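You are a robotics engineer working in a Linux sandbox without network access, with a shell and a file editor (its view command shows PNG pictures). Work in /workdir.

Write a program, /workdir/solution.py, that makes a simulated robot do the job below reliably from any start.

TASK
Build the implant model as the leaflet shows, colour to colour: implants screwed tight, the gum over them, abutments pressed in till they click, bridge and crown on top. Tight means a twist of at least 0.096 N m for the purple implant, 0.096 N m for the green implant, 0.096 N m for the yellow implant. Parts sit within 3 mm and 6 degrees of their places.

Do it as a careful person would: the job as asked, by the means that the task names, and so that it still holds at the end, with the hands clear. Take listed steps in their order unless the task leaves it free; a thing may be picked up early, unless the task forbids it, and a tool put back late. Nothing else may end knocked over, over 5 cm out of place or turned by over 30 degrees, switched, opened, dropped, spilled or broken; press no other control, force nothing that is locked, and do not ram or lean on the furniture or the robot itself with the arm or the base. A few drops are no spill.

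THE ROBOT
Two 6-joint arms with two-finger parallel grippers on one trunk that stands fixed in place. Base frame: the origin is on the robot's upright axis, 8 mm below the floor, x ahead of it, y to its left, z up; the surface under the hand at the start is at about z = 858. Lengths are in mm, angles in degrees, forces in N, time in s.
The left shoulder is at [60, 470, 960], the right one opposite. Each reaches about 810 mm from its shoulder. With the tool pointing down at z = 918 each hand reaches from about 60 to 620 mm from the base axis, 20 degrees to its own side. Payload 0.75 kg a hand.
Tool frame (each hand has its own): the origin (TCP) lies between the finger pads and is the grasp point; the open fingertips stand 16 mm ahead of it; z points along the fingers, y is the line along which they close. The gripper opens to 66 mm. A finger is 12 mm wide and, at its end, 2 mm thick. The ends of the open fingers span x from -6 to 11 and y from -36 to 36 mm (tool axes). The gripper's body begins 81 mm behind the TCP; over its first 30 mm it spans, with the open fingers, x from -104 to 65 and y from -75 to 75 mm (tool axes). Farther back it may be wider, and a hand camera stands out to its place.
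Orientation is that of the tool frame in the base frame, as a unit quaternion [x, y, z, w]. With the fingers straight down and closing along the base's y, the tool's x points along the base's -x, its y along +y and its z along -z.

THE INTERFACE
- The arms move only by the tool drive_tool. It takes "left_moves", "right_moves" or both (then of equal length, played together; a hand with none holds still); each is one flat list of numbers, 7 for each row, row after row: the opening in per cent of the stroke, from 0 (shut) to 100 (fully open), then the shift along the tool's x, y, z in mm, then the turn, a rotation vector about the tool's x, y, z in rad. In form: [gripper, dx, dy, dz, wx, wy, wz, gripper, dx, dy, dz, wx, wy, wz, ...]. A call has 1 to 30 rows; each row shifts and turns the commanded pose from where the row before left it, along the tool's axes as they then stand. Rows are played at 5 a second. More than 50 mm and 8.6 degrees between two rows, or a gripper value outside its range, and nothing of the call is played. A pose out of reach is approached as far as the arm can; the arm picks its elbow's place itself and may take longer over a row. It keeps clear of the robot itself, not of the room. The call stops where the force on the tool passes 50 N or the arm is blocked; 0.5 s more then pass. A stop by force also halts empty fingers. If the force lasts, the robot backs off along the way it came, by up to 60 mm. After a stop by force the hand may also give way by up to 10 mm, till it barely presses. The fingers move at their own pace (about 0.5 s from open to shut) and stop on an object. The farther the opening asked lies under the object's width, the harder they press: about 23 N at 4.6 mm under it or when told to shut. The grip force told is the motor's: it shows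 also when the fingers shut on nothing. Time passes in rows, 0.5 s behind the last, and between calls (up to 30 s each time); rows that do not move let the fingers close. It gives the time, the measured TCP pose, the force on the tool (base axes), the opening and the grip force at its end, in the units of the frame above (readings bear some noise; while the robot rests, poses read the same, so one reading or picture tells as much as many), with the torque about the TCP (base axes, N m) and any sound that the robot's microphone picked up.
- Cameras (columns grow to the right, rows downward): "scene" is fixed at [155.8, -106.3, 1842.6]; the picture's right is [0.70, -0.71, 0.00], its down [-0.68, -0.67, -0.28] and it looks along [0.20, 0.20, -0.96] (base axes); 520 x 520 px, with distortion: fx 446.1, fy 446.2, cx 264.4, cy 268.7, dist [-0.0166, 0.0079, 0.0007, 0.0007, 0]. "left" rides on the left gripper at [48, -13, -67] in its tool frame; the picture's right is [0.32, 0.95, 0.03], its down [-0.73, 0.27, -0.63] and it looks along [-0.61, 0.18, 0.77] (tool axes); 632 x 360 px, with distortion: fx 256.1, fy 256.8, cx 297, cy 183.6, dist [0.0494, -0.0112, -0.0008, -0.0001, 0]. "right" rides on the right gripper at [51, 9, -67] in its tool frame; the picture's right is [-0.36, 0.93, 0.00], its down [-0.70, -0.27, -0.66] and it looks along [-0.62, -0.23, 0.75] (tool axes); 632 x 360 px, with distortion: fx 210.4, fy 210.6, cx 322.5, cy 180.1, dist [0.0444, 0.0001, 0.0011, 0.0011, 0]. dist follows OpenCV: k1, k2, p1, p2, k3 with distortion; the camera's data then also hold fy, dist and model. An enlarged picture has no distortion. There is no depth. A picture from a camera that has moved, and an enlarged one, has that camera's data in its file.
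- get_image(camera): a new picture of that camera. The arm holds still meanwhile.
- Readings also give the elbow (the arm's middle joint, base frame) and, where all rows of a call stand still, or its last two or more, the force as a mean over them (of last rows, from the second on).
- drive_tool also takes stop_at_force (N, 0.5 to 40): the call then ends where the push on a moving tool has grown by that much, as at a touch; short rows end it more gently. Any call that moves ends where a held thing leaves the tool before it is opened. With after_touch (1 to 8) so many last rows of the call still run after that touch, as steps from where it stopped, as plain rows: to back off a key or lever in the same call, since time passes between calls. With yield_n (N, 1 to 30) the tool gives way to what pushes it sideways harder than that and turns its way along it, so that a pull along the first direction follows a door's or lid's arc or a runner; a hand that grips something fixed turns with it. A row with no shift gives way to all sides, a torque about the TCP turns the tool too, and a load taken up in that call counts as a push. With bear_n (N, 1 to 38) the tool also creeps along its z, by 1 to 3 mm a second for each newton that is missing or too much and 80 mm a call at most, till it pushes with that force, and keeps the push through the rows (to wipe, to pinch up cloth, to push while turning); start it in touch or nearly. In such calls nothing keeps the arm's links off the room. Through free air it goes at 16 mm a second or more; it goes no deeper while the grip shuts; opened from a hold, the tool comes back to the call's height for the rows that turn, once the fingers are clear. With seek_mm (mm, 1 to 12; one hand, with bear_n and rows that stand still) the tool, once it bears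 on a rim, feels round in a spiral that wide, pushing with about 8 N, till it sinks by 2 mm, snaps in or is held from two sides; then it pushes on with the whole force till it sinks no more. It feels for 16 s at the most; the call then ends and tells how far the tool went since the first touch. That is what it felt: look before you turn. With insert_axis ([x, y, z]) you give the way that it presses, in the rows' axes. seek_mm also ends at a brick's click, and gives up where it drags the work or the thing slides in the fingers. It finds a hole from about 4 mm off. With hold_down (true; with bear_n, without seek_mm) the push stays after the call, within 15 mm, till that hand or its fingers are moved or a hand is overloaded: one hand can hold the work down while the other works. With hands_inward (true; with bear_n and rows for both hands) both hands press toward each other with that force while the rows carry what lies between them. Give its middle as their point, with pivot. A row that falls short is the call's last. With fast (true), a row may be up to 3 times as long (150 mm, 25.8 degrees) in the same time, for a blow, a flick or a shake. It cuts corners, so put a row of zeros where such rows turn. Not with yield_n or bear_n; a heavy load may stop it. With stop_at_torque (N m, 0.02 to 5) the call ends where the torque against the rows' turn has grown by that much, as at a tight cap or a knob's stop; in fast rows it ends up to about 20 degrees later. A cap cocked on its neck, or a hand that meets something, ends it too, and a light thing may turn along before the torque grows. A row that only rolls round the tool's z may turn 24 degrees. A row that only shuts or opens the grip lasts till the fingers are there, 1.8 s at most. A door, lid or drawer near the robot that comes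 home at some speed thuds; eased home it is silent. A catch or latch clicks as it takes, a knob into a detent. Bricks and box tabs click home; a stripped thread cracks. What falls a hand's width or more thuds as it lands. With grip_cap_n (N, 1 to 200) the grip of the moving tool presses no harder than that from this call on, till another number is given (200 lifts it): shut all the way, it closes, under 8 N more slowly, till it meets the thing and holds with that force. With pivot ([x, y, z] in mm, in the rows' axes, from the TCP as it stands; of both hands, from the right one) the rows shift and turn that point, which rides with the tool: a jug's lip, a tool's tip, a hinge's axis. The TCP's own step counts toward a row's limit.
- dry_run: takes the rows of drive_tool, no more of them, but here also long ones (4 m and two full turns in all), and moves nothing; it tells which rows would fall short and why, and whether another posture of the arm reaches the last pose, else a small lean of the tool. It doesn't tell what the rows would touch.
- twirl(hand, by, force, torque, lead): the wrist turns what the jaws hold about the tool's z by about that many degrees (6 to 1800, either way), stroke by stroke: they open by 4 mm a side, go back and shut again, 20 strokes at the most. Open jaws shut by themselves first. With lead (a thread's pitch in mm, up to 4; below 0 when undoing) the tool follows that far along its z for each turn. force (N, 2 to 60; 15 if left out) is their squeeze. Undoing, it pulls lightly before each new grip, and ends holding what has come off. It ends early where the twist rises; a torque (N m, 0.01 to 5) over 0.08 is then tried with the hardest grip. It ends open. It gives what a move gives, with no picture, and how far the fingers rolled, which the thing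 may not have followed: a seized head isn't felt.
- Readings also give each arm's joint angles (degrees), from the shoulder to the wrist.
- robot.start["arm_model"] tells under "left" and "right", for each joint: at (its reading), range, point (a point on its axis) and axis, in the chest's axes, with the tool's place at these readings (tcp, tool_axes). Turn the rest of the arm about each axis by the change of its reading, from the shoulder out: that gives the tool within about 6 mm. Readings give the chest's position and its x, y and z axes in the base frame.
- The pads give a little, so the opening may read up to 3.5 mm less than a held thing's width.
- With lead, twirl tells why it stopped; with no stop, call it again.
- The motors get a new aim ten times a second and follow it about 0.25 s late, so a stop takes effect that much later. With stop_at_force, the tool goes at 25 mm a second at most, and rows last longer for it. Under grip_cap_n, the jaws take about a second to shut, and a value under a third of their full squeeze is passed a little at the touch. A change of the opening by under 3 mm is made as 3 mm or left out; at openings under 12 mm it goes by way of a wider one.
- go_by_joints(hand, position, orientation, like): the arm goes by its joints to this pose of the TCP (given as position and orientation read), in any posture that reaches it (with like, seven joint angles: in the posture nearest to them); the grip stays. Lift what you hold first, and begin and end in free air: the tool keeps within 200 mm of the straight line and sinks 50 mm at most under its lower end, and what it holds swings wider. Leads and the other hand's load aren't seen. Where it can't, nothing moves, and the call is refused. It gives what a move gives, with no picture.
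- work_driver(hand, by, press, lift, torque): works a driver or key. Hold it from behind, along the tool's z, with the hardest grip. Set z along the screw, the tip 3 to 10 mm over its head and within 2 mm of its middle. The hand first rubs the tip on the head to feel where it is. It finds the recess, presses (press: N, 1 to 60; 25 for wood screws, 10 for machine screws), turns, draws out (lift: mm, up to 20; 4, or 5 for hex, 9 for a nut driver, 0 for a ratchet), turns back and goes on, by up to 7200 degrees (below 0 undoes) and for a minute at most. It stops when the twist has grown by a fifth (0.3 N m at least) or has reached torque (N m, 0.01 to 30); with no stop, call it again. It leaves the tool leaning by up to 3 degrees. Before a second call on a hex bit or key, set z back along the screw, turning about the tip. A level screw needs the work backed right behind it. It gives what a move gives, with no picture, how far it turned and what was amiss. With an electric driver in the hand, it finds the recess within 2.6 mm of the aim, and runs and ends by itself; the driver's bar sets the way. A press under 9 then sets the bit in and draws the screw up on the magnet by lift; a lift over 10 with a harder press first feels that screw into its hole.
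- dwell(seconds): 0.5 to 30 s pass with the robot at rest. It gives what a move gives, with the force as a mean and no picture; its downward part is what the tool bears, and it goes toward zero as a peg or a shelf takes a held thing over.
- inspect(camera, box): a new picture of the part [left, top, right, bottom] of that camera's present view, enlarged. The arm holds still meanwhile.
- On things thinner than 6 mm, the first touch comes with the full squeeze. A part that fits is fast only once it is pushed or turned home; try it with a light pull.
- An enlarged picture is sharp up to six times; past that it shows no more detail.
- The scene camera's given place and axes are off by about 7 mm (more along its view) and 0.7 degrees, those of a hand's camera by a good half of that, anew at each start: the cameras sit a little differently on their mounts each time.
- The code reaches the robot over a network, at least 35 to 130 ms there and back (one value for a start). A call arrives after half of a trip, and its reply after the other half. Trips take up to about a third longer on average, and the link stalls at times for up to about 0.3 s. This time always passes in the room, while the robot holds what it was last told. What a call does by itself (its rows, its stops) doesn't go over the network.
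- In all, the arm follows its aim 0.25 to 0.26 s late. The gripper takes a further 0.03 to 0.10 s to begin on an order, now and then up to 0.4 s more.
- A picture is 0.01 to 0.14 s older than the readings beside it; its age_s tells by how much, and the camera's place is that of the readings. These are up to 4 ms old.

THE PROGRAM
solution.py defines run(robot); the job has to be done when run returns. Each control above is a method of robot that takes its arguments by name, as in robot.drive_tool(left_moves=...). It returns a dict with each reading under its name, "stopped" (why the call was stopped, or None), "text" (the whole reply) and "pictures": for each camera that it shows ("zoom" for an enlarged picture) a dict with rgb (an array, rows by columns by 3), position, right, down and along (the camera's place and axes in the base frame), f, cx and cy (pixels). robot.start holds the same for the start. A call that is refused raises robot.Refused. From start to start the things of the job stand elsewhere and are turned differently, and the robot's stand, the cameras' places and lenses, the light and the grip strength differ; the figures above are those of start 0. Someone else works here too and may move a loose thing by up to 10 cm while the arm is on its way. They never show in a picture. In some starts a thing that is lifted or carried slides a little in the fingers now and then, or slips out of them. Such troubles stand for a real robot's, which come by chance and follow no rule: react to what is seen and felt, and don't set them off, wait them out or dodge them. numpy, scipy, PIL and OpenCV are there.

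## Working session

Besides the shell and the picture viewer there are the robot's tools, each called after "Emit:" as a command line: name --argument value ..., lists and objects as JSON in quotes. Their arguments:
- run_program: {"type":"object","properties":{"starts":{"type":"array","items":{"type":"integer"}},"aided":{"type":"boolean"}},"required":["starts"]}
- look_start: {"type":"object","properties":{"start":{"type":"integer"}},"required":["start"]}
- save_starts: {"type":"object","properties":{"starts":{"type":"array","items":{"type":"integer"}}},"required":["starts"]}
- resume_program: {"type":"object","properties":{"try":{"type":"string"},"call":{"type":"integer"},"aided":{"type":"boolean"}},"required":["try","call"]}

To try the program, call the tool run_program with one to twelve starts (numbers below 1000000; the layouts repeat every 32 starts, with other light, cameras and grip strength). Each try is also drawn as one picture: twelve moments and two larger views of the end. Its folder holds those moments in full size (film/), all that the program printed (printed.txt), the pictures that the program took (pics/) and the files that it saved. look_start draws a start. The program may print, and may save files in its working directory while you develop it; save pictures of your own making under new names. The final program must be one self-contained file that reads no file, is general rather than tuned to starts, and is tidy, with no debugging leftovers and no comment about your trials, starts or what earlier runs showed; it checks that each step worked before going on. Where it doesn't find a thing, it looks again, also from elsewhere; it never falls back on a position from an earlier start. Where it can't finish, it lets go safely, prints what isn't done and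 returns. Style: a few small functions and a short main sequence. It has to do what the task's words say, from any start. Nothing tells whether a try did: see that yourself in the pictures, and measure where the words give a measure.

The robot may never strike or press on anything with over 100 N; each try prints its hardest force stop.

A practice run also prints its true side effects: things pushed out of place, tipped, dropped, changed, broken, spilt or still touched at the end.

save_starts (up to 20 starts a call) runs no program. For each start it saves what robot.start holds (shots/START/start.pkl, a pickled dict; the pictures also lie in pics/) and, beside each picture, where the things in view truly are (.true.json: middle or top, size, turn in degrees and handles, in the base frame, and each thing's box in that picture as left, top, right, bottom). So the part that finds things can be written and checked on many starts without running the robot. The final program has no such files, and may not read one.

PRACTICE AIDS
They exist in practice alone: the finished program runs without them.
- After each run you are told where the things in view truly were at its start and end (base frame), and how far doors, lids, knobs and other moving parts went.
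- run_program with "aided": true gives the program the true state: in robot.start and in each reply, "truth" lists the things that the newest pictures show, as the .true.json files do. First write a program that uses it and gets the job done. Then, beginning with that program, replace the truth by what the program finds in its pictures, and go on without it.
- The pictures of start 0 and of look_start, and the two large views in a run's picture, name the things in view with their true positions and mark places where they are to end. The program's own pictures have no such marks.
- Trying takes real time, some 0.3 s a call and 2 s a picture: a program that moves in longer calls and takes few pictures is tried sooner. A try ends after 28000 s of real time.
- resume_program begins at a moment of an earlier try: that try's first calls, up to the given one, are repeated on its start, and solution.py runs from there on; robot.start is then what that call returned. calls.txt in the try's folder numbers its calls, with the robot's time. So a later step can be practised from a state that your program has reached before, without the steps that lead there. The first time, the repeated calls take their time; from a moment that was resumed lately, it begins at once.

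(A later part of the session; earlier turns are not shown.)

```bash
cd /workdir && ls && wc -l src/*.py
```

```text
build.py
dev
exp
mont.py
o.sh
pics
runs
shots
solution.py
src
start0
sub.py
tmp
tools_montage.py
   72 src/10_geometry.py
   76 src/20_shapes.py
  254 src/30_vision.py
  124 src/40_things.py
  225 src/50_arm.py
  286 src/60_bench.py
  120 src/70_plan.py
  124 src/80_handle.py
  153 src/90_task.py
 1434 total
```

```bash
cd /workdir && cat src/10_geometry.py src/20_shapes.py src/30_vision.py
```

```text
"""Builds the dental implant model: implants, gum, abutments, bridge and crown."""
import collections
import functools
import itertools

import cv2
import numpy as np
from scipy.optimize import least_squares
from scipy.spatial import ConvexHull
from scipy.spatial.transform import Rotation

# ---------------------------------------------------------------- geometry

X, Y, Z = np.eye(3)
inv = np.linalg.inv
norm = np.linalg.norm


def unit(v):
    return v / max(norm(v), 1e-9)


def turn(axis, degrees=1.0):
    return Rotation.from_rotvec(np.multiply.outer(np.radians(degrees), axis)).as_matrix()


def pose(rotation=np.eye(3), position=(0, 0, 0)):
    out = np.zeros(np.shape(rotation)[:-2] + (4, 4))
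    out[..., :3, :3], out[..., :3, 3], out[..., 3, 3] = rotation, position, 1
    return out


def apply(frame, points):
    return np.asarray(points) @ frame[:3, :3].T + frame[:3, 3]


def shifted(frame, by):
    return pose(position=by) @ frame


def backed(tool, by):
    return tool @ pose(position=-by * Z)


def gap(a, b):
    """Shift (mm) and rotation vector (degrees) that lead from pose a to pose b."""
    spin = Rotation.from_matrix(b[:3, :3] @ a[:3, :3].T).as_rotvec(degrees=True)
    return np.r_[b[:3, 3] - a[:3, 3], spin]


def moved(frame, step):
    return pose(turn(step[3:]) @ frame[:3, :3], frame[:3, 3] + step[:3])


def angle(a, b):
    return np.degrees(np.arccos(np.clip(unit(a) @ unit(b), -1, 1)))


def heading(v):
    return np.degrees(np.arctan2(v[1], v[0]))


def wrap(degrees):
    return (degrees + 180) % 360 - 180


def swing(a, b):
    """The smallest rotation that takes direction a to direction b."""
    axis = np.cross(a, b)
    return turn(unit(axis) if norm(axis) > 1e-9 else unit(np.cross(a, [.6, .8, 0])), angle(a, b))


# ---------------------------------------------------------------- shapes

AMPLE = 25.0


class Piece:
    """A convex solid, or a level patch (sign -1: a hole), of one colour."""

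    def __init__(self, corners, colour=None, sign=1):
        self.corners, self.colour, self.sign = np.asarray(corners, float), colour, sign
        self.solid = np.ptp(self.corners[:, 2]) > 1e-6
        self.half = np.ptp(self.corners, axis=0) / 2
        self.middle = self.corners.min(0) + self.half
        self.radius = norm(self.corners - self.middle, axis=1).max()
        if self.solid:
            self.planes = np.unique(ConvexHull(self.corners).equations.round(4), axis=0)

    def faces(self, eye):
        return self.solid or unit(eye - self.middle)[2] > .12

    def room(self, points, radii):
        """The gaps between balls and the solid; wide ones are given roughly."""
        gaps = norm(np.maximum(abs(points - self.middle) - self.half, 0), axis=1) - radii
        near = np.flatnonzero(gaps < AMPLE)
        for some in np.array_split(near, len(near) // 4000 + 1):
            exact = (points[some] @ self.planes[:, :3].T + self.planes[:, 3]).max(axis=1)
            gaps[some] = np.where(exact > 0, np.maximum(exact - radii[some], gaps[some]), exact - radii[some])
        return gaps

    def crossed(self, eye, points, beyond):
        """Whether the sight lines from the eye, up to `beyond` mm past the points, go through the solid."""
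        out = np.zeros(len(points), bool)
        length = norm(points - eye, axis=1)
        rays = (points - eye) / length[:, None]
        near = norm(self.middle - eye) ** 2 - (rays @ (self.middle - eye)) ** 2 < self.radius ** 2
        if self.solid and near.any():
            rate = rays[near] @ self.planes[:, :3].T + 1e-12
            at = -(self.planes[:, :3] @ eye + self.planes[:, 3]) / rate
            enter, leave = np.where(rate < 0, at, 0).max(1), np.where(rate > 0, at, 1e6).min(1)
            out[near] = enter < np.minimum(leave, (length + beyond)[near])
        return out


class Shape:
    def __init__(self, model, scale=1.0):
        self.pieces = pieces = [Piece(np.multiply(corners, scale), *rest) for corners, *rest in model]
        self.corners = np.vstack([p.corners for p in pieces])
        self.index = np.split(np.arange(len(self.corners)), np.cumsum([len(p.corners) for p in pieces])[:-1])
        self.half = np.ptp(self.corners, axis=0) / 2
        self.middle = self.corners.min(0) + self.half
        self.radius = norm(self.corners - self.middle, axis=1).max()

    def between(self, pairs):
        a, b = self.corners[pairs[:, 0].astype(int)], self.corners[pairs[:, 1].astype(int)]
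        return a + (b - a) * pairs[:, 2:3]

    def room(self, place, points, radii):
        points, gaps = apply(inv(place), points), np.full(len(points), AMPLE)
        near = (abs(points - self.middle) - self.half).max(1) - radii < AMPLE
        if near.any():
            gaps[near] = np.min([p.room(points[near], radii[near]) for p in self.pieces if p.solid], axis=0)
        return np.minimum(gaps, AMPLE)


def lathe(profile, x=0.0, y=0.0, sides=40):
    a = np.linspace(0, 2 * np.pi, sides, endpoint=False)
    return np.vstack([np.c_[x + r * np.cos(a), y + r * np.sin(a), np.full(sides, z)] for r, z in profile])


def block(half_x, half_y, low, high, bevel=0.0):
    half = np.array([half_x, half_y, (high - low) / 2])
    signs = np.array(list(itertools.product((-1, 1), repeat=3)))
    ways = [unit(np.array(v, float)) for v in itertools.product((0, 1), repeat=3) if any(v)] if bevel else [Z]
    return np.vstack([signs * (half - bevel + bevel * way) for way in ways]) + Z * (low + high) / 2


# ---------------------------------------------------------------- pictures

LOOKS_LIKE = {"ivory": "bone", "yellow": "wood"}


class View:
    """An undistorted picture with the pose of its camera."""

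    def __init__(self, picture, camera, white):
        self.camera, self.eye = camera, camera[:3, 3]
        self.f, self.centre = picture["f"], np.array([picture["cx"], picture["cy"]])
        self.rgb = picture["rgb"].astype(np.float32) / np.float32(white)
        self.size = np.array(self.rgb.shape[1::-1])
        self.maps, self.rests, self.blockers = {}, {}, []

    def behind(self, blockers):
        """Tells the view which other shapes stand where."""
        self.blockers, self.rests = blockers, {}
        return self

    def local(self, points):
        return (np.asarray(points) - self.eye) @ self.camera[:3, :3]

    def project(self, points):
        p = self.local(points)
        return self.centre + self.f * p[..., :2] / np.maximum(p[..., 2:], 5)

    def ray(self, pixel):
        return self.camera[:3, :3] @ np.r_[(pixel - self.centre) / self.f, 1]

    def on_level(self, pixel, z):
        ray = self.ray(pixel)
        return self.eye + ray * (z - self.eye[2]) / min(ray[2], -1e-3)

    def holds(self, pixels, margin=0):
        return np.all((pixels >= margin) & (pixels < self.size - 1 - margin), axis=-1)

    def map(self, colour):
        if colour not in self.maps:
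            self.maps[colour] = colour_map(self.rgb, colour)
        return self.maps[colour]

    def paint(self, canvas, points, value, scale=1.0, shift=0):
        if self.local(points)[:, 2].min() > 12:
            pixels = np.clip(self.project(points) * scale + shift, -4e3, 4e3)
            cv2.fillConvexPoly(canvas, cv2.convexHull(np.int32(pixels.round())), value)

    def unexplained(self, colour):
        """The colour map without what the other known things account for."""
        if colour not in self.rests:
            known = np.zeros(self.size[::-1], np.uint8)
            for shape, place in self.blockers:
                for piece in shape.pieces:
                    if piece.sign > 0 and piece.colour in (colour, "paper", LOOKS_LIKE.get(colour, colour)):
                        self.paint(known, apply(place, piece.corners), 1)
            self.rests[colour] = self.map(colour) * (1 - cv2.dilate(known, np.ones((5, 5), np.uint8)))
        return self.rests[colour]


class Camera:
    """The scene camera, or the one that rides on an arm."""

    def __init__(self, robot, name, arm=None):
        self.robot, self.name, self.arm = robot, name, arm
        self.whole = picture = robot.start["pictures"][name]
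        axes = Rotation.from_matrix(np.transpose([picture[k] for k in ("right", "down", "along")])).as_matrix()
        self.mount = inv(self.carrier()) @ pose(axes, picture["position"])
        self.whites = []

    def carrier(self):
        return self.arm.tool if self.arm else np.eye(4)

    def look(self, points=None, margin=0.0, balance=False):
        """An enlarged picture of these points; with `balance`, it also serves to learn the colour cast."""
        whole = View(self.whole, self.carrier() @ self.mount, 1)
        middle, half = whole.size / 2, whole.size / 2
        if points is not None:
            pixels = np.clip(whole.project(points), 0, whole.size)
            extra = 2 * margin * whole.f / max(whole.local(points)[:, 2].mean(), 40)
            half = half * np.clip(max((np.ptp(pixels, axis=0) + extra) / whole.size), 1 / 6, 1)
            middle = np.clip((pixels.min(0) + pixels.max(0)) / 2, half, whole.size - half)
        box = [int(round(v)) for v in (*(middle - half), *(middle + half))]
        picture = self.robot.inspect(camera=self.name, box=box)["pictures"]["zoom"]
        if balance or not self.whites:
            self.whites.append(colour_cast(picture["rgb"]))
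        return View(picture, whole.camera, np.median(self.whites, axis=0))


def colour_cast(rgb):
    """The hue of the bright, nearly grey pixels, which are mostly the table."""
    rgb = rgb[::3, ::3].reshape(-1, 3) + 1.0
    grey = (rgb.min(1) > .45 * np.percentile(rgb[:, 1], 90)) & (np.ptp(rgb, axis=1) < .2 * rgb.max(1))
    rgb = np.vstack([rgb[grey & (rgb.max(1) < 250)], np.ones(3)])
    return np.median(rgb / rgb.mean(1, keepdims=True), axis=0)


def colour_map(rgb, colour):
    """How much each pixel is of that colour, from 0 to 1."""
    r, g, b = cv2.split(cv2.GaussianBlur(rgb, (0, 0), 1.2 if colour in ("ivory", "paper") else .8))
    warm, red = (np.minimum(r, g) - b) / (g + 15), (r - g) / (r + 15)
    light = np.maximum(np.maximum(r, g), b) / np.percentile(g[::4, ::4], 85)

    def band(v, a, b, c=8, d=9):
        return np.clip(np.minimum((v - a) / (b - a), (d - v) / (d - c)), 0, 1)

    if colour == "green":
        return band((g - np.maximum(r, b)) / (g + 15), .03, .4)
    if colour == "purple":
        return band((b - g) / (b + 15), .1, .55)
    if colour == "yellow":
        return band(warm - .6 * np.maximum(red - .22, 0) + 2 * np.clip(.1 - red, 0, .1) * (g > 200), .25, .7)
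    if colour in ("pink", "lit pink"):
        out = band((r - np.maximum(g, b)) / (r + 15) - np.maximum(warm, 0), .04, .24)
        if colour == "lit pink" and out.max() > .5:
            out *= np.minimum(g / np.percentile(g[out > .5], 75), 1.2) ** 2
    elif colour == "dark":
        out = band(-light, -.7, -.3) * band(-abs(warm) - abs(red), -.6, -.35)
    elif colour == "wood":
        out = band(warm, .08, .22, .52, .66) * band(red, .1, .19)
    elif colour == "bone":
        out = band(warm, .04, .16, .4, .55) * band(red, -.1, -.02, .15, .22)
    elif colour == "ivory":
        out = band(warm + red / 2, .015, .1, .2, .27) * band(red, -.12, -.06, .11, .2) * band(light, .22, .4)
    else:
        out = band(warm + red / 2, .005, .055, .2, .27) * band(light, .25, .5)
    return cv2.morphologyEx(out, cv2.MORPH_OPEN, np.ones((3, 3), np.uint8))


def sample(image, pixels):
    pixels = pixels.astype(np.float32)
    return cv2.remap(image, pixels[..., 0], pixels[..., 1], cv2.INTER_LINEAR, borderMode=cv2.BORDER_REPLICATE)


def outline(shape, place, view):
    """Points on the visible colour edges of a shape: corner pairs, weights, picture normals and pieces.

    Also how many there would be without the other things."""
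    corners = apply(place, shape.corners)
    pixels, depth = view.project(corners), view.local(corners)[:, 2]
    eye = apply(inv(place), view.eye)
    found = [np.zeros((0, 6))]
    for k, piece in enumerate(shape.pieces):
        index = shape.index[k][depth[shape.index[k]] > 12]
        if piece.colour is None or len(index) < len(piece.corners) or not piece.faces(eye):
            continue
        a = index[cv2.convexHull(pixels[index].astype(np.float32), returnPoints=False)[:, 0]]
        b = np.roll(a, -1)
        side = pixels[b] - pixels[a]
        length = norm(side, axis=1) + 1e-9
        ends = np.cumsum(length)
        along = np.arange(1, ends[-1], np.clip(ends[-1] / 60, 3, 12))
        i = np.searchsorted(ends, along)
        normal = piece.sign * side[i, ::-1] * [1, -1] / length[i, None]
        found.append(np.c_[a[i], b[i], 1 - (ends[i] - along) / length[i], normal, np.full(len(i), k)])
    found = np.vstack(found)
    found = found[view.holds(view.project(apply(place, shape.between(found))), 4)]
    points, owner = shape.between(found), found[:, 5].astype(int)
    hidden = np.zeros(len(found), bool)
    colours = np.array([p.colour if p.solid else "" for p in shape.pieces])[owner]
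    for k, piece in enumerate(shape.pieces):
        hidden |= piece.crossed(eye, points, np.where(colours == piece.colour, 1e3, -1.0)) & (owner != k)
    whole = np.sum(~hidden)
    for other, at in view.blockers:
        into = inv(at) @ place
        start, ends = apply(into, eye), apply(into, points)
        sight = unit(apply(into, shape.middle) - start)
        if norm(np.cross(other.middle - start, sight)) < other.radius + shape.radius:
            for piece in other.pieces:
                hidden |= piece.crossed(start, ends, np.where(colours == piece.colour, 1e3, -1.0))
    return found[~hidden], whole


def find_edges(shape, place, view, reach):
    """For each outline point: where the picture has that edge, within `reach` pixels, and how clear it is."""
    found = outline(shape, place, view)[0]
    pixels, normal = view.project(apply(place, shape.between(found))), found[:, 3:5]
    if not len(found):
        return found, pixels, np.zeros(0)
    steps = np.arange(-int(reach) - 3, int(reach) + 4)
    lines = pixels[:, None] + steps[:, None] * normal[:, None]
    colours = np.array([p.colour for p in shape.pieces])[found[:, 5].astype(int)]
    profile = np.zeros(lines.shape[:2])
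    for colour in set(colours):
        profile[colours == colour] = sample(view.map(colour), lines[colours == colour])
    drop = sum(profile[:, 3 - k:len(steps) - 3 - k] - profile[:, 3 + k:len(steps) - 3 + k] for k in (1, 2, 3)) / 3
    best = np.argmax(drop * (1 - .4 * (steps[3:-3] / reach) ** 2), axis=1)
    clear = np.clip((drop[np.arange(len(best)), best] - .08) / .15, 0, 1)
    pixels = pixels + steps[3:-3][best, None] * normal
    fine = np.arange(-3, 3.1, .5)
    rgb = sample(view.rgb, pixels[:, None] + fine[:, None] * normal[:, None])
    contrast = rgb[:, -2:].mean(1) - rgb[:, :2].mean(1)
    slope = np.maximum(np.einsum("ijk,ik->ij", np.diff(rgb, axis=1), contrast), 0) ** 2 + 1e-6
    return found, pixels + (slope @ (fine[1:] - .25) / slope.sum(1))[:, None] * normal, clear


def fit(shape, start, view, slack, reach, axes=np.eye(3)):
    """Moves a shape until its outline lies on the edges in the view, which are sought within `reach` mm.

    slack: how far (mm, degrees) its middle is expected to be off on each of the axes. Returns its pose and
    the share of the outline that was matched."""
    middle, loose = pose(position=shape.middle), np.kron(np.eye(2), axes) / slack
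    place, stiff = start, loose @ loose.T
    for stage in (1, 1, .5, .25, .12, 0):
        zoom = view.f / max(norm(apply(place, shape.middle) - view.eye), 30)
        pixels = np.clip(stage * reach * zoom, 3, 60)
        found, seen, clear = find_edges(shape, place, view, pixels)
        points, normal = shape.between(found), found[:, 3:5]
        for _ in range(3):
            world = apply(place, points)
            p = view.local(world)
            miss = np.sum(normal * (seen - view.project(world)), axis=1)
            slope = np.c_[normal, -np.sum(normal * p[:, :2], axis=1) / p[:, 2]] * view.f / p[:, 2:]
            slope = slope @ view.camera[:3, :3].T
            slope = np.c_[slope, np.radians(np.cross(world - apply(place, shape.middle), slope))]
            weight = clear / (4 + .2 * zoom ** 2) / (1 + (2.5 * miss / pixels) ** 2) ** 2
            step = np.linalg.solve(stiff + slope.T @ (slope * weight[:, None]),
                                   stiff @ gap(place @ middle, start @ middle) + slope.T @ (miss * weight))
            place = moved(place @ middle, step) @ inv(middle)
    matched = clear / (1 + (miss / (1 + .15 * zoom)) ** 4)
    return place, matched.sum() / max(len(matched), 25)


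def overlay(shape, place, view, reach):
    """Slides a shape across the view, by up to `reach` mm, to where its colours match best; and how well."""
    middle = apply(place, shape.middle)
    depth = max(view.local(middle)[2], 30)
    step = max(view.f / depth * shape.radius / 30, 1)
    margin = int(reach * view.f / depth / step) + 1
    size = np.maximum(view.size / step, 2).astype(int)
    pieces = [p for p in shape.pieces if p.colour and p.sign > 0]
    match = 0
    for colour in {p.colour for p in pieces}:
        mask = np.zeros(size[::-1] + 2 * margin, np.float32)
        for piece in pieces:
            if piece.colour == colour:
                view.paint(mask, apply(place, piece.corners), 1, size / view.size, margin)
        mask -= cv2.GaussianBlur(mask, (0, 0), 5)
        seen = cv2.resize(view.unexplained(colour), size, interpolation=cv2.INTER_AREA)
        match = match + cv2.matchTemplate(mask, seen, cv2.TM_CCORR) / (abs(mask).sum() / 2 + 1)
    _, best, _, corner = cv2.minMaxLoc(match)
    slide = (margin - np.array(corner)) * view.size / size
    return shifted(place, view.on_level(view.project(middle) + slide, middle[2]) - middle), best


def blobs(view, colour, level, areas):
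    """Middle and heading, on a level, of each patch of that colour with an area (mm^2) in the range."""
    count, labels, stats, centres = cv2.connectedComponentsWithStats(np.uint8(view.unexplained(colour) > .5))
    for k in range(1, count):
        middle = view.on_level(centres[k], level)
        if areas[0] < stats[k, 4] * (view.local(middle)[2] / view.f) ** 2 < areas[1] and stats[k, 4] > 9:
            way = np.linalg.eigh(np.cov(np.nonzero(labels == k)[::-1]))[1][:, 1]
            yield middle, heading(view.on_level(centres[k] + way, level) - middle)
```

```bash
cd /workdir && cat src/40_things.py src/50_arm.py
```

```text
# ---------------------------------------------------------------- the things (mm at full size; the size is measured)

COLOURS = ("yellow", "purple", "green")
HOLE_X = {"yellow": -63, "purple": -21, "green": 63}
JAW_TOP, HEAD_HEIGHT, SHANK_LENGTH, PIN_LENGTH = 57, 14, 30, 9


def jaw_model():
    yield block(86, 23.8, 12, JAW_TOP, 5), "bone"
    yield block(105, 50, 0, 17, 2.1), "dark"
    for colour, bore in zip(COLOURS, (8.8, 9.95, 10.95)):
        yield lathe([(14.4, JAW_TOP)], HOLE_X[colour]), colour
        yield lathe([(bore, JAW_TOP)], HOLE_X[colour]), colour, -1
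        yield lathe([(7.07, 17.1)], HOLE_X[colour], -37), colour


def implant_model(colour, threaded):
    ridge = 7 + COLOURS.index(colour)
    root = ridge - (1.3 if threaded else .5)
    yield lathe([(12, 30), (12, 43), (11, 44)]), colour
    yield lathe([(ridge - 3.3, 0), (root, 2.4 if threaded else 3.4), (root, 31)], sides=24), colour
    for z in range(4, 30, 4) if threaded else ():
        yield lathe([(root, z - 2), (ridge, z), (root, z + 2)], sides=24), colour


def abutment_model(colour):
    pin = 4.4 + .75 * COLOURS.index(colour)
    yield lathe([(pin - 1.2, 0), (pin, 1.2), (pin, 10)]), colour
    yield lathe([(11, 9), (11, 12)]), colour
    yield lathe([(7, 11), (7, 28), (5, 30)]), colour


def gum_model():
    yield block(86, 24, 0, 15, 4.3), "pink"
    for x in HOLE_X.values():
        yield lathe([(13, 15)], x), "lit pink", -1


def tooth(rings, squareness, cusps, x=0):
    a = np.linspace(0, 2 * np.pi, 40, endpoint=False)
    r = (abs(np.cos(a)) ** squareness + abs(np.sin(a)) ** squareness) ** (-1 / squareness)
    return np.vstack([np.c_[x + half_x * r * np.cos(a), half_y * r * np.sin(a), z - wave * np.cos(cusps * a)]
                      for z, half_x, half_y, wave in rings]), "ivory"


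def crown_model():
    yield tooth([(0, 12.7, 12.9, 0), (6, 16.3, 18.5, 0), (13, 17.4, 18.5, 0), (20, 18.2, 18.1, 0),
                 (26.7, 18.1, 17.1, 1.3), (31, 16.3, 14.9, 2.8)], 2.5, 2)


def bridge_model():
    for x in (-42, 0, 42):
        yield tooth([(0, 15.6, 14.9, 0), (6, 18.4, 18.7, 0), (13, 19.8, 18.7, 0), (20, 20.8, 18.4, 0),
                     (25.9, 20.4, 17.4, 1), (29.5, 18.2, 14.8, 3.7)], 3.2, 4, x)


def leaflet_model():
    yield [(x, y + d, z) for x in (-203, 203) for y, z in ((-93, 1), (51, 256)) for d in (0, .5)], "paper"
    yield [(x, y, z) for x in (-200, 200) for y, z in ((-88, 0), (53, 250), (94, 0))], None


def lamp_model():
    yield lathe([(35.5, 0), (35.5, 6), (16, 16)], sides=24), "dark"
    yield lathe([(14, 10), (14, 60), (19, 75), (14, 100)], sides=12), "dark"
    yield np.vstack([lathe([(24, 60)], sides=12), lathe([(50, 500)], 30, sides=12)]), None


def fence_model():
    """What may stand round the jaw, in its frame, as long as nothing else has been looked at."""
    yield block(900, 300, 0, 60) + 170 * Y, None
    yield [(x, y, z) for x in (-900, 900) for y, z in ((105, 0), (250, 260), (600, 0))], None
    yield block(900, 200, 0, 600) + 390 * Y, None


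class Thing:
    """attitudes, odd: the rotations in which it mostly rests, and those in which it may also be found."""

    def __init__(self, name, colour, attitudes, *models, odd=()):
        self.name, self.kind, self.colour, self.attitudes, self.odd = name, name.split()[-1], colour, attitudes, odd
        self.round = self.kind in ("implant", "abutment")
        self.models, self.place, self.level = [list(m) for m in models], None, None
        self.resize(.96)

    def resize(self, scale):
        self.scale, self.shapes = scale, [Shape(model, scale) for model in self.models]
        self.shape = self.shapes[0]

    def corners(self):
        return apply(self.place, self.shape.corners)

    def middle(self):
        return apply(self.place, self.shape.middle)

    def resting(self, rotation, over, level):
        """Its pose with that rotation, its middle over a point and its lowest point on a level."""
        spot = np.asarray(over[:2]) - (rotation @ self.shape.middle)[:2]
        return pose(rotation, [*spot, level - (self.shape.corners @ rotation[2]).min()])

    def fit(self, start, view, slack, reach, axes=np.eye(3)):
        place, score = fit(self.shape, start, view, slack, reach, axes)
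        return fit(self.shapes[1], place, view, slack, 1.2, axes) if self.shapes[1:] else (place, score)


def attitudes(tilt, step, span=360):
    return [turn(Z, yaw) @ turn(Y, tilt) for yaw in range(0, span, step)]


def make_things():
    ends = attitudes(0, 360) + attitudes(180, 360) + attitudes(45, 45) + attitudes(140, 45)
    things = [Thing("jaw", "bone", attitudes(0, 180), jaw_model()),
              Thing("leaflet", "paper", [], leaflet_model()),
              Thing("gum", "pink", attitudes(0, 180), gum_model()),
              Thing("bridge", "ivory", attitudes(0, 15, 180), bridge_model()),
              Thing("crown", "ivory", attitudes(0, 30, 180), crown_model())]
    for name, height in (("tall stand", 36), ("low stand", 20)):
        things.append(Thing(name, "wood", [np.eye(3), turn(X, 90)], [(block(84, 24, 0, height, 2), "wood")]))
    things += [Thing(f"{which} lamp", "dark", [np.eye(3)], lamp_model()) for which in ("first", "second")]
    for k, colour in enumerate(COLOURS):
        models = implant_model(colour, False), implant_model(colour, True)
        things.append(Thing(f"{colour} implant", colour, attitudes(79 + 2 * k, 20), *models, odd=ends))
        things.append(Thing(f"{colour} abutment", colour, attitudes(103, 20), abutment_model(colour), odd=ends))
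    return {thing.name: thing for thing in things}


# ---------------------------------------------------------------- the arms

ELBOW, FOREARM, HAND = np.array([59.55, 0, 300]), 300, 199.7
LINKS = [(0 * X, Z), (0 * X, Y), (ELBOW, Y), (0 * X, X), (FOREARM * X, Y), (HAND * X, X)]
LOWEST, HIGHEST = np.array([-130, -70, 25, -166, 14, -168]), np.array([130, 66, 165, 166, 119, 168])
STIFFNESS = np.array([43, 265, 227, 78, 37, 10.4]) * 1000 * np.radians(1) ** 2
WIDEST = 66.0


def beads(start, end, count, crowding=1.0):
    """A row of balls (x, y, z, radius)."""
    return np.add(start, np.outer(np.linspace(0, 1, count) ** crowding, np.subtract(end, start)))


FINGER = np.vstack([beads((tip, .5, 15.2, .8), (root, 12, -40, 9.5), 11, 1.5)
                    for tip, root in ((-.5, -12), (4, 0), (8.5, 13))]
                   + [beads((-14, 11, z, 12), (20, 11, z, 12), 3) for z in (-54, -68)])
BODY = np.vstack([beads((4, -62, -91, 24), (4, 62, -91, 24), 7), beads((-20, 0, -100, 24), (55, 0, -83, 22), 4),
                  beads((-6, 0, -120, 34), (0, 0, -205, 38), 4)]
                 + [beads((-94, y, -114, 20), (-45, y, -128, 20), 3) for y in (-11, 11)])


def hand_balls(opening):
    finger = FINGER + [0, opening / 2, 0, 0]
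    return np.vstack([finger, finger * [1, -1, 1, 1], BODY])


@functools.lru_cache(None)
def hand_shape(opening):
    """The fingers and the gripper's body, a little larger than they are."""
    tip = [(x, y, 16.5) for x in (-1.5, 9.7) for y in (-.7, 2)]
    waist = [(x, y, -14) for x in (-12.5, 16) for y in (1.8, 16)]
    root = [(x, y, z) for x, z in ((-26, -54), (24, -40), (24, -54)) for y in (2, 24)]
    fingers = [(np.add(corners, opening / 2 * Y) * [1, side, 1],) for side in (-1, 1)
               for corners in (tip + waist, waist + root)]
    return Shape(fingers + [(block(20, 76, -105, -60),), (block(36, 30, -235, -100),),
                            (block(40, 23, -142, -97) - 72 * X,), (block(20, 25, -98, -76) + 50 * X,)])


def fingertips(opening):
    corners = [(x, y, 16) for x in (-.7, 8.9) for y in (-.35, 1.25)]
    corners += [(-11.2, 2.55, -14), (15, 2.55, -14), (-11.2, 8.65, -14), (15, 14.65, -14)]
    return Shape([(np.add(corners, opening / 2 * Y) * [1, side, 1], "dark") for side in (-1, 1)])


FOREARM_SHAPE = Shape([(block(180, 32, -30, 30) + 150 * X,)])
SUBSETS = np.array(list(itertools.product((0, 1), repeat=6))[1:])


class Arm:
    """joints and tool are true values: the motors' readings with the calibrated offsets."""

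    def __init__(self, robot, name):
        self.robot, self.name, side = robot, name, 1 if name == "right" else -1
        self.signs, self.shoulder = np.array([side, 1, 1, side, 1, side]), np.array([60, -470 * side, 960])
        self.parked = np.array([85 * side, -12, 100, 0, 92, 0])
        self.offsets, self.slack, self.opening = np.zeros(6), np.zeros((3, 6)), WIDEST
        self.held = self.grasp = None
        self.note(robot.start)
        self.aim = self.joints
        self.camera = Camera(robot, name, self)

    def frames(self, joints):
        frame, out = pose(position=self.shoulder), []
        for (link, axis), degrees in zip(LINKS, np.transpose(joints - np.array([0, 0, 90, 0, 0, 0]))):
            frame = frame @ pose(turn(axis, degrees), link)
            out.append(frame)
        return out

    def tool_at(self, joints):
        return self.frames(joints)[-1] @ pose(turn(Y, 90))

    def solve(self, tool):
        """The joints for one tool pose or many; out of reach, the elbow comes out straight."""
        x, y, z = np.transpose(tool[..., :3, 3] - HAND * tool[..., :3, 2] - self.shoulder)
        upper, crook = norm(ELBOW), np.arctan2(ELBOW[0], ELBOW[2])
        bend = np.arccos(np.clip((x * x + y * y + z * z - upper ** 2 - FOREARM ** 2) / (2 * upper * FOREARM), -1, 1))
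        lean = np.arctan2(np.hypot(x, y), z) - np.arctan2(FOREARM * np.sin(bend), upper + FOREARM * np.cos(bend))
        arm = np.degrees([np.arctan2(y, x), lean - crook, bend + crook])
        m = turn(Y, 90 - arm[1] - arm[2]) @ turn(Z, -arm[0]) @ tool[..., :3, :3] @ turn(Y, -90)
        wrist = np.degrees([np.arctan2(m[..., 1, 0], -m[..., 2, 0]), np.arccos(np.clip(m[..., 0, 0], -1, 1)),
                            np.arctan2(m[..., 0, 1], m[..., 0, 2])])
        return np.transpose(np.concatenate([arm, wrist]))

    def jacobian(self, joints, point):
        """How a point that rides with the tool shifts (mm), and the tool turns, for a degree of each joint."""
        frames = self.frames(joints)
        axes = np.array([frame[:3, :3] @ axis for frame, (_, axis) in zip(frames, LINKS)])
        return np.c_[np.radians(np.cross(axes, [point - frame[:3, 3] for frame in frames])), axes].T

    def balls(self, joints, opening, load=None):
        """Balls that fill the forearm, the hand and a load (points in the tool frame), for many postures."""
        frames = self.frames(joints)
        hand = hand_balls(opening) if load is None else np.vstack([hand_balls(opening), np.c_[load, 0 * load[:, 0]]])
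        forearm = beads((60, 0, 0, 36), (260, 0, 0, 36), 6)
        points = [balls[:, :3] @ frame[:, :3, :3].swapaxes(1, 2) + frame[:, None, :3, 3]
                  for balls, frame in ((hand, frames[5] @ pose(turn(Y, 90))), (forearm, frames[2]))]
        return np.concatenate(points, axis=1), np.r_[hand[:, 3], forearm[:, 3]]

    def load(self):
        return apply(self.grasp, self.held.shape.corners[::5]) if self.held else None

    def bodies(self):
        return [(hand_shape(round(self.width)), self.tool), (FOREARM_SHAPE, self.frames(self.joints)[2])]

    def note(self, reply):
        """Takes in a reply; the joint and the pose readings are merged, as both are rounded."""
        read = np.delete(reply[f"{self.name}_joint angles"], 2) * self.signs
        told = pose(Rotation.from_quat(reply[f"{self.name}_orientation"]).as_matrix(), reply[f"{self.name}_position"])
        trust = np.repeat([.2, .4], 3)
        slopes = self.jacobian(read, told[:3, 3]) * trust[:, None]
        read += np.linalg.solve(slopes.T @ slopes + np.eye(6), slopes.T @ (gap(self.tool_at(read), told) * trust))
        self.reply, self.joints, self.width = reply, read + self.offsets, reply[f"{self.name}_gripper_width"]
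        self.tool = self.tool_at(self.joints)
        if self.held:
            self.held.place = self.tool @ self.grasp
        return reply

    def lag(self, joints, ways):
        """How far the aim must lie from the joints to move each one up (1) or down (-1), or to hold it (0)."""
        lean, forearm = np.radians([joints[1] + 11, joints[1] + joints[2]])
        load = 5.9 * np.sin(lean) + 3.4 * np.sin(forearm)
        sag, friction = np.array([0, -.3 - .17 * load, -.25, 0, -.05, 0]), [.14, .6 + .09 * load, .55, .22, .3, .13]
        return sag + ways * friction + self.slack[ways + 1, range(6)] - self.offsets

    def play(self, aims, **options):
        """Sends the motors through these aims, one row each."""
        for first in range(0, len(aims), 30):
            tools = self.tool_at(np.array([self.aim, *aims[first:first + 30]]))
            steps = inv(tools[:-1]) @ tools[1:]
            rows = np.c_[np.full(len(steps), 100 * self.opening / WIDEST), steps[:, :3, 3],
                         Rotation.from_matrix(steps[:, :3, :3]).as_rotvec()]
            self.note(self.robot.drive_tool(**{f"{self.name}_moves": rows.ravel().tolist()}, **options))
            self.aim = aims[first:first + 30][-1]
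            if self.reply["stopped"]:
                self.relax()
                return False
        return True

    def jump(self, aim):
        tool, self.aim = self.tool_at(aim), aim
        self.note(self.robot.go_by_joints(hand=self.name, position=tool[:3, 3].tolist(),
                                          orientation=Rotation.from_matrix(tool[:3, :3]).as_quat().tolist(),
                                          like=np.insert(aim * self.signs, 2, 0).tolist()))

    def relax(self):
        """Aims the motors at where they are, after a call that left their aim unknown."""
        self.jump(self.joints + self.lag(self.joints, np.zeros(6, int)))

    def ease(self):
        """Takes off the push, by aiming the motors at where they are."""
        self.play(np.linspace(self.aim, self.joints + self.lag(self.joints, np.zeros(6, int)), 4)[1:])

    def follow(self, path, pace=1.0):
        """Moves through these postures, easing in and out, with the aim leading each joint by its lag."""
        path = np.array([self.joints, *path])
        tools = self.tool_at(fine := subdivide(path))
        turns = Rotation.from_matrix((inv(tools[:-1]) @ tools[1:])[:, :3, :3]).magnitude()
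        cost = np.max([norm(np.diff(tools[:, :3, 3], axis=0), axis=1) / 50, np.degrees(turns) / 14,
                       abs(np.diff(fine, axis=0)).max(1) / 16], axis=0) / pace + 1e-6
        share = np.linspace(0, 1, int(1.5 * cost.sum()) + 4)[1:]
        at = np.interp((3 - 2 * share) * share ** 2 * cost.sum(), np.r_[0, cost.cumsum()], range(len(fine)))
        stops = np.transpose([np.interp(at, range(len(fine)), joint) for joint in fine.T])
        ways, aims, passed = np.zeros(6, int), [], path[0]
        for stop in stops:
            moves = abs(stop - passed) > .15
            ways, passed = np.where(moves, np.sign(stop - passed), ways).astype(int), np.where(moves, stop, passed)
            aims.append(stop + self.lag(stop, ways))
        return self.play(aims, fast=True)

    def line(self, goal, pace=.25):
        step = gap(self.tool, goal)
        return self.follow(self.solve(np.array([moved(self.tool, step * k / 4) for k in (1, 2, 3, 4)])), pace)

    def nudge(self, step):
        """A small move of some joints, from which their lag is learnt."""
        ways, goal = np.sign(step).astype(int), self.joints + step
        aim = goal + self.lag(goal, ways)
        self.play([self.aim + (aim - self.aim) * share for share in (.6, .9, 1)])
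        short = (goal - self.joints) * abs(ways)
        stuck = short * ways > np.maximum(.7 * abs(step), abs(step) - .06)
        self.slack[ways + 1, range(6)] += np.clip(.5 * short + .07 * ways * stuck, -.3, .3)
        self.slack = np.clip(self.slack, -.9, .9)
        self.slack[1] = (self.slack[0] + self.slack[2]) / 2

    def settle(self, goal, tolerance, point=(0, 0, 0), tries=14):
        """Brings a point of the tool frame, and the tool's turn, within the tolerance (mm, degrees) of a pose.

        Each joint moves in small jerks, so only those are moved that are worth their jerk."""
        goal, point = goal @ pose(position=point), pose(position=point)
        for k in range(tries):
            error = gap(self.tool @ point, goal) / tolerance
            if norm(error) < 1 + k / tries:
                return True
            slopes = self.jacobian(self.joints, goal[:3, 3]) / np.array(tolerance)[:, None] * SUBSETS[:, None]
            steps = np.linalg.solve(slopes.swapaxes(1, 2) @ slopes + .02 * np.eye(6), (error @ slopes)[..., None])
            costs = np.sum((error - (slopes @ steps)[..., 0]) ** 2, axis=1) + .09 ** 2 * np.sum(slopes ** 2, axis=(1, 2))
            self.nudge(steps[costs.argmin(), :, 0])
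        return norm(gap(self.tool @ point, goal) / tolerance) < 2.5

    def dipped(self, joints, depth):
        """The posture in which the shoulder alone has lowered the tool by that much."""
        return joints + np.eye(6)[1] * np.degrees(depth / norm((self.tool_at(joints)[:3, 3] - self.shoulder)[:2]))

    def dip(self, depth, pace=.12):
        return self.follow([self.dipped(self.joints, depth)], pace)

    def push(self, newtons, point):
        """Adds a downward force at a point, by aiming each joint as far beyond as it will give."""
        self.play([self.aim - newtons * self.jacobian(self.joints, point)[2] / STIFFNESS] * 3)

    def grip(self, opening, force=200):
        self.opening = min(opening, WIDEST)
        self.play([self.aim] * 2, grip_cap_n=force)


def subdivide(path, step=2.0):
    return np.vstack([path[:1]] + [np.linspace(a, b, int(abs(b - a).max() / step) + 2)[1:]
                                   for a, b in zip(path[:-1], path[1:])])


def joint_margin(joints):
    return np.minimum(joints - LOWEST, HIGHEST - joints).min(axis=-1)
```

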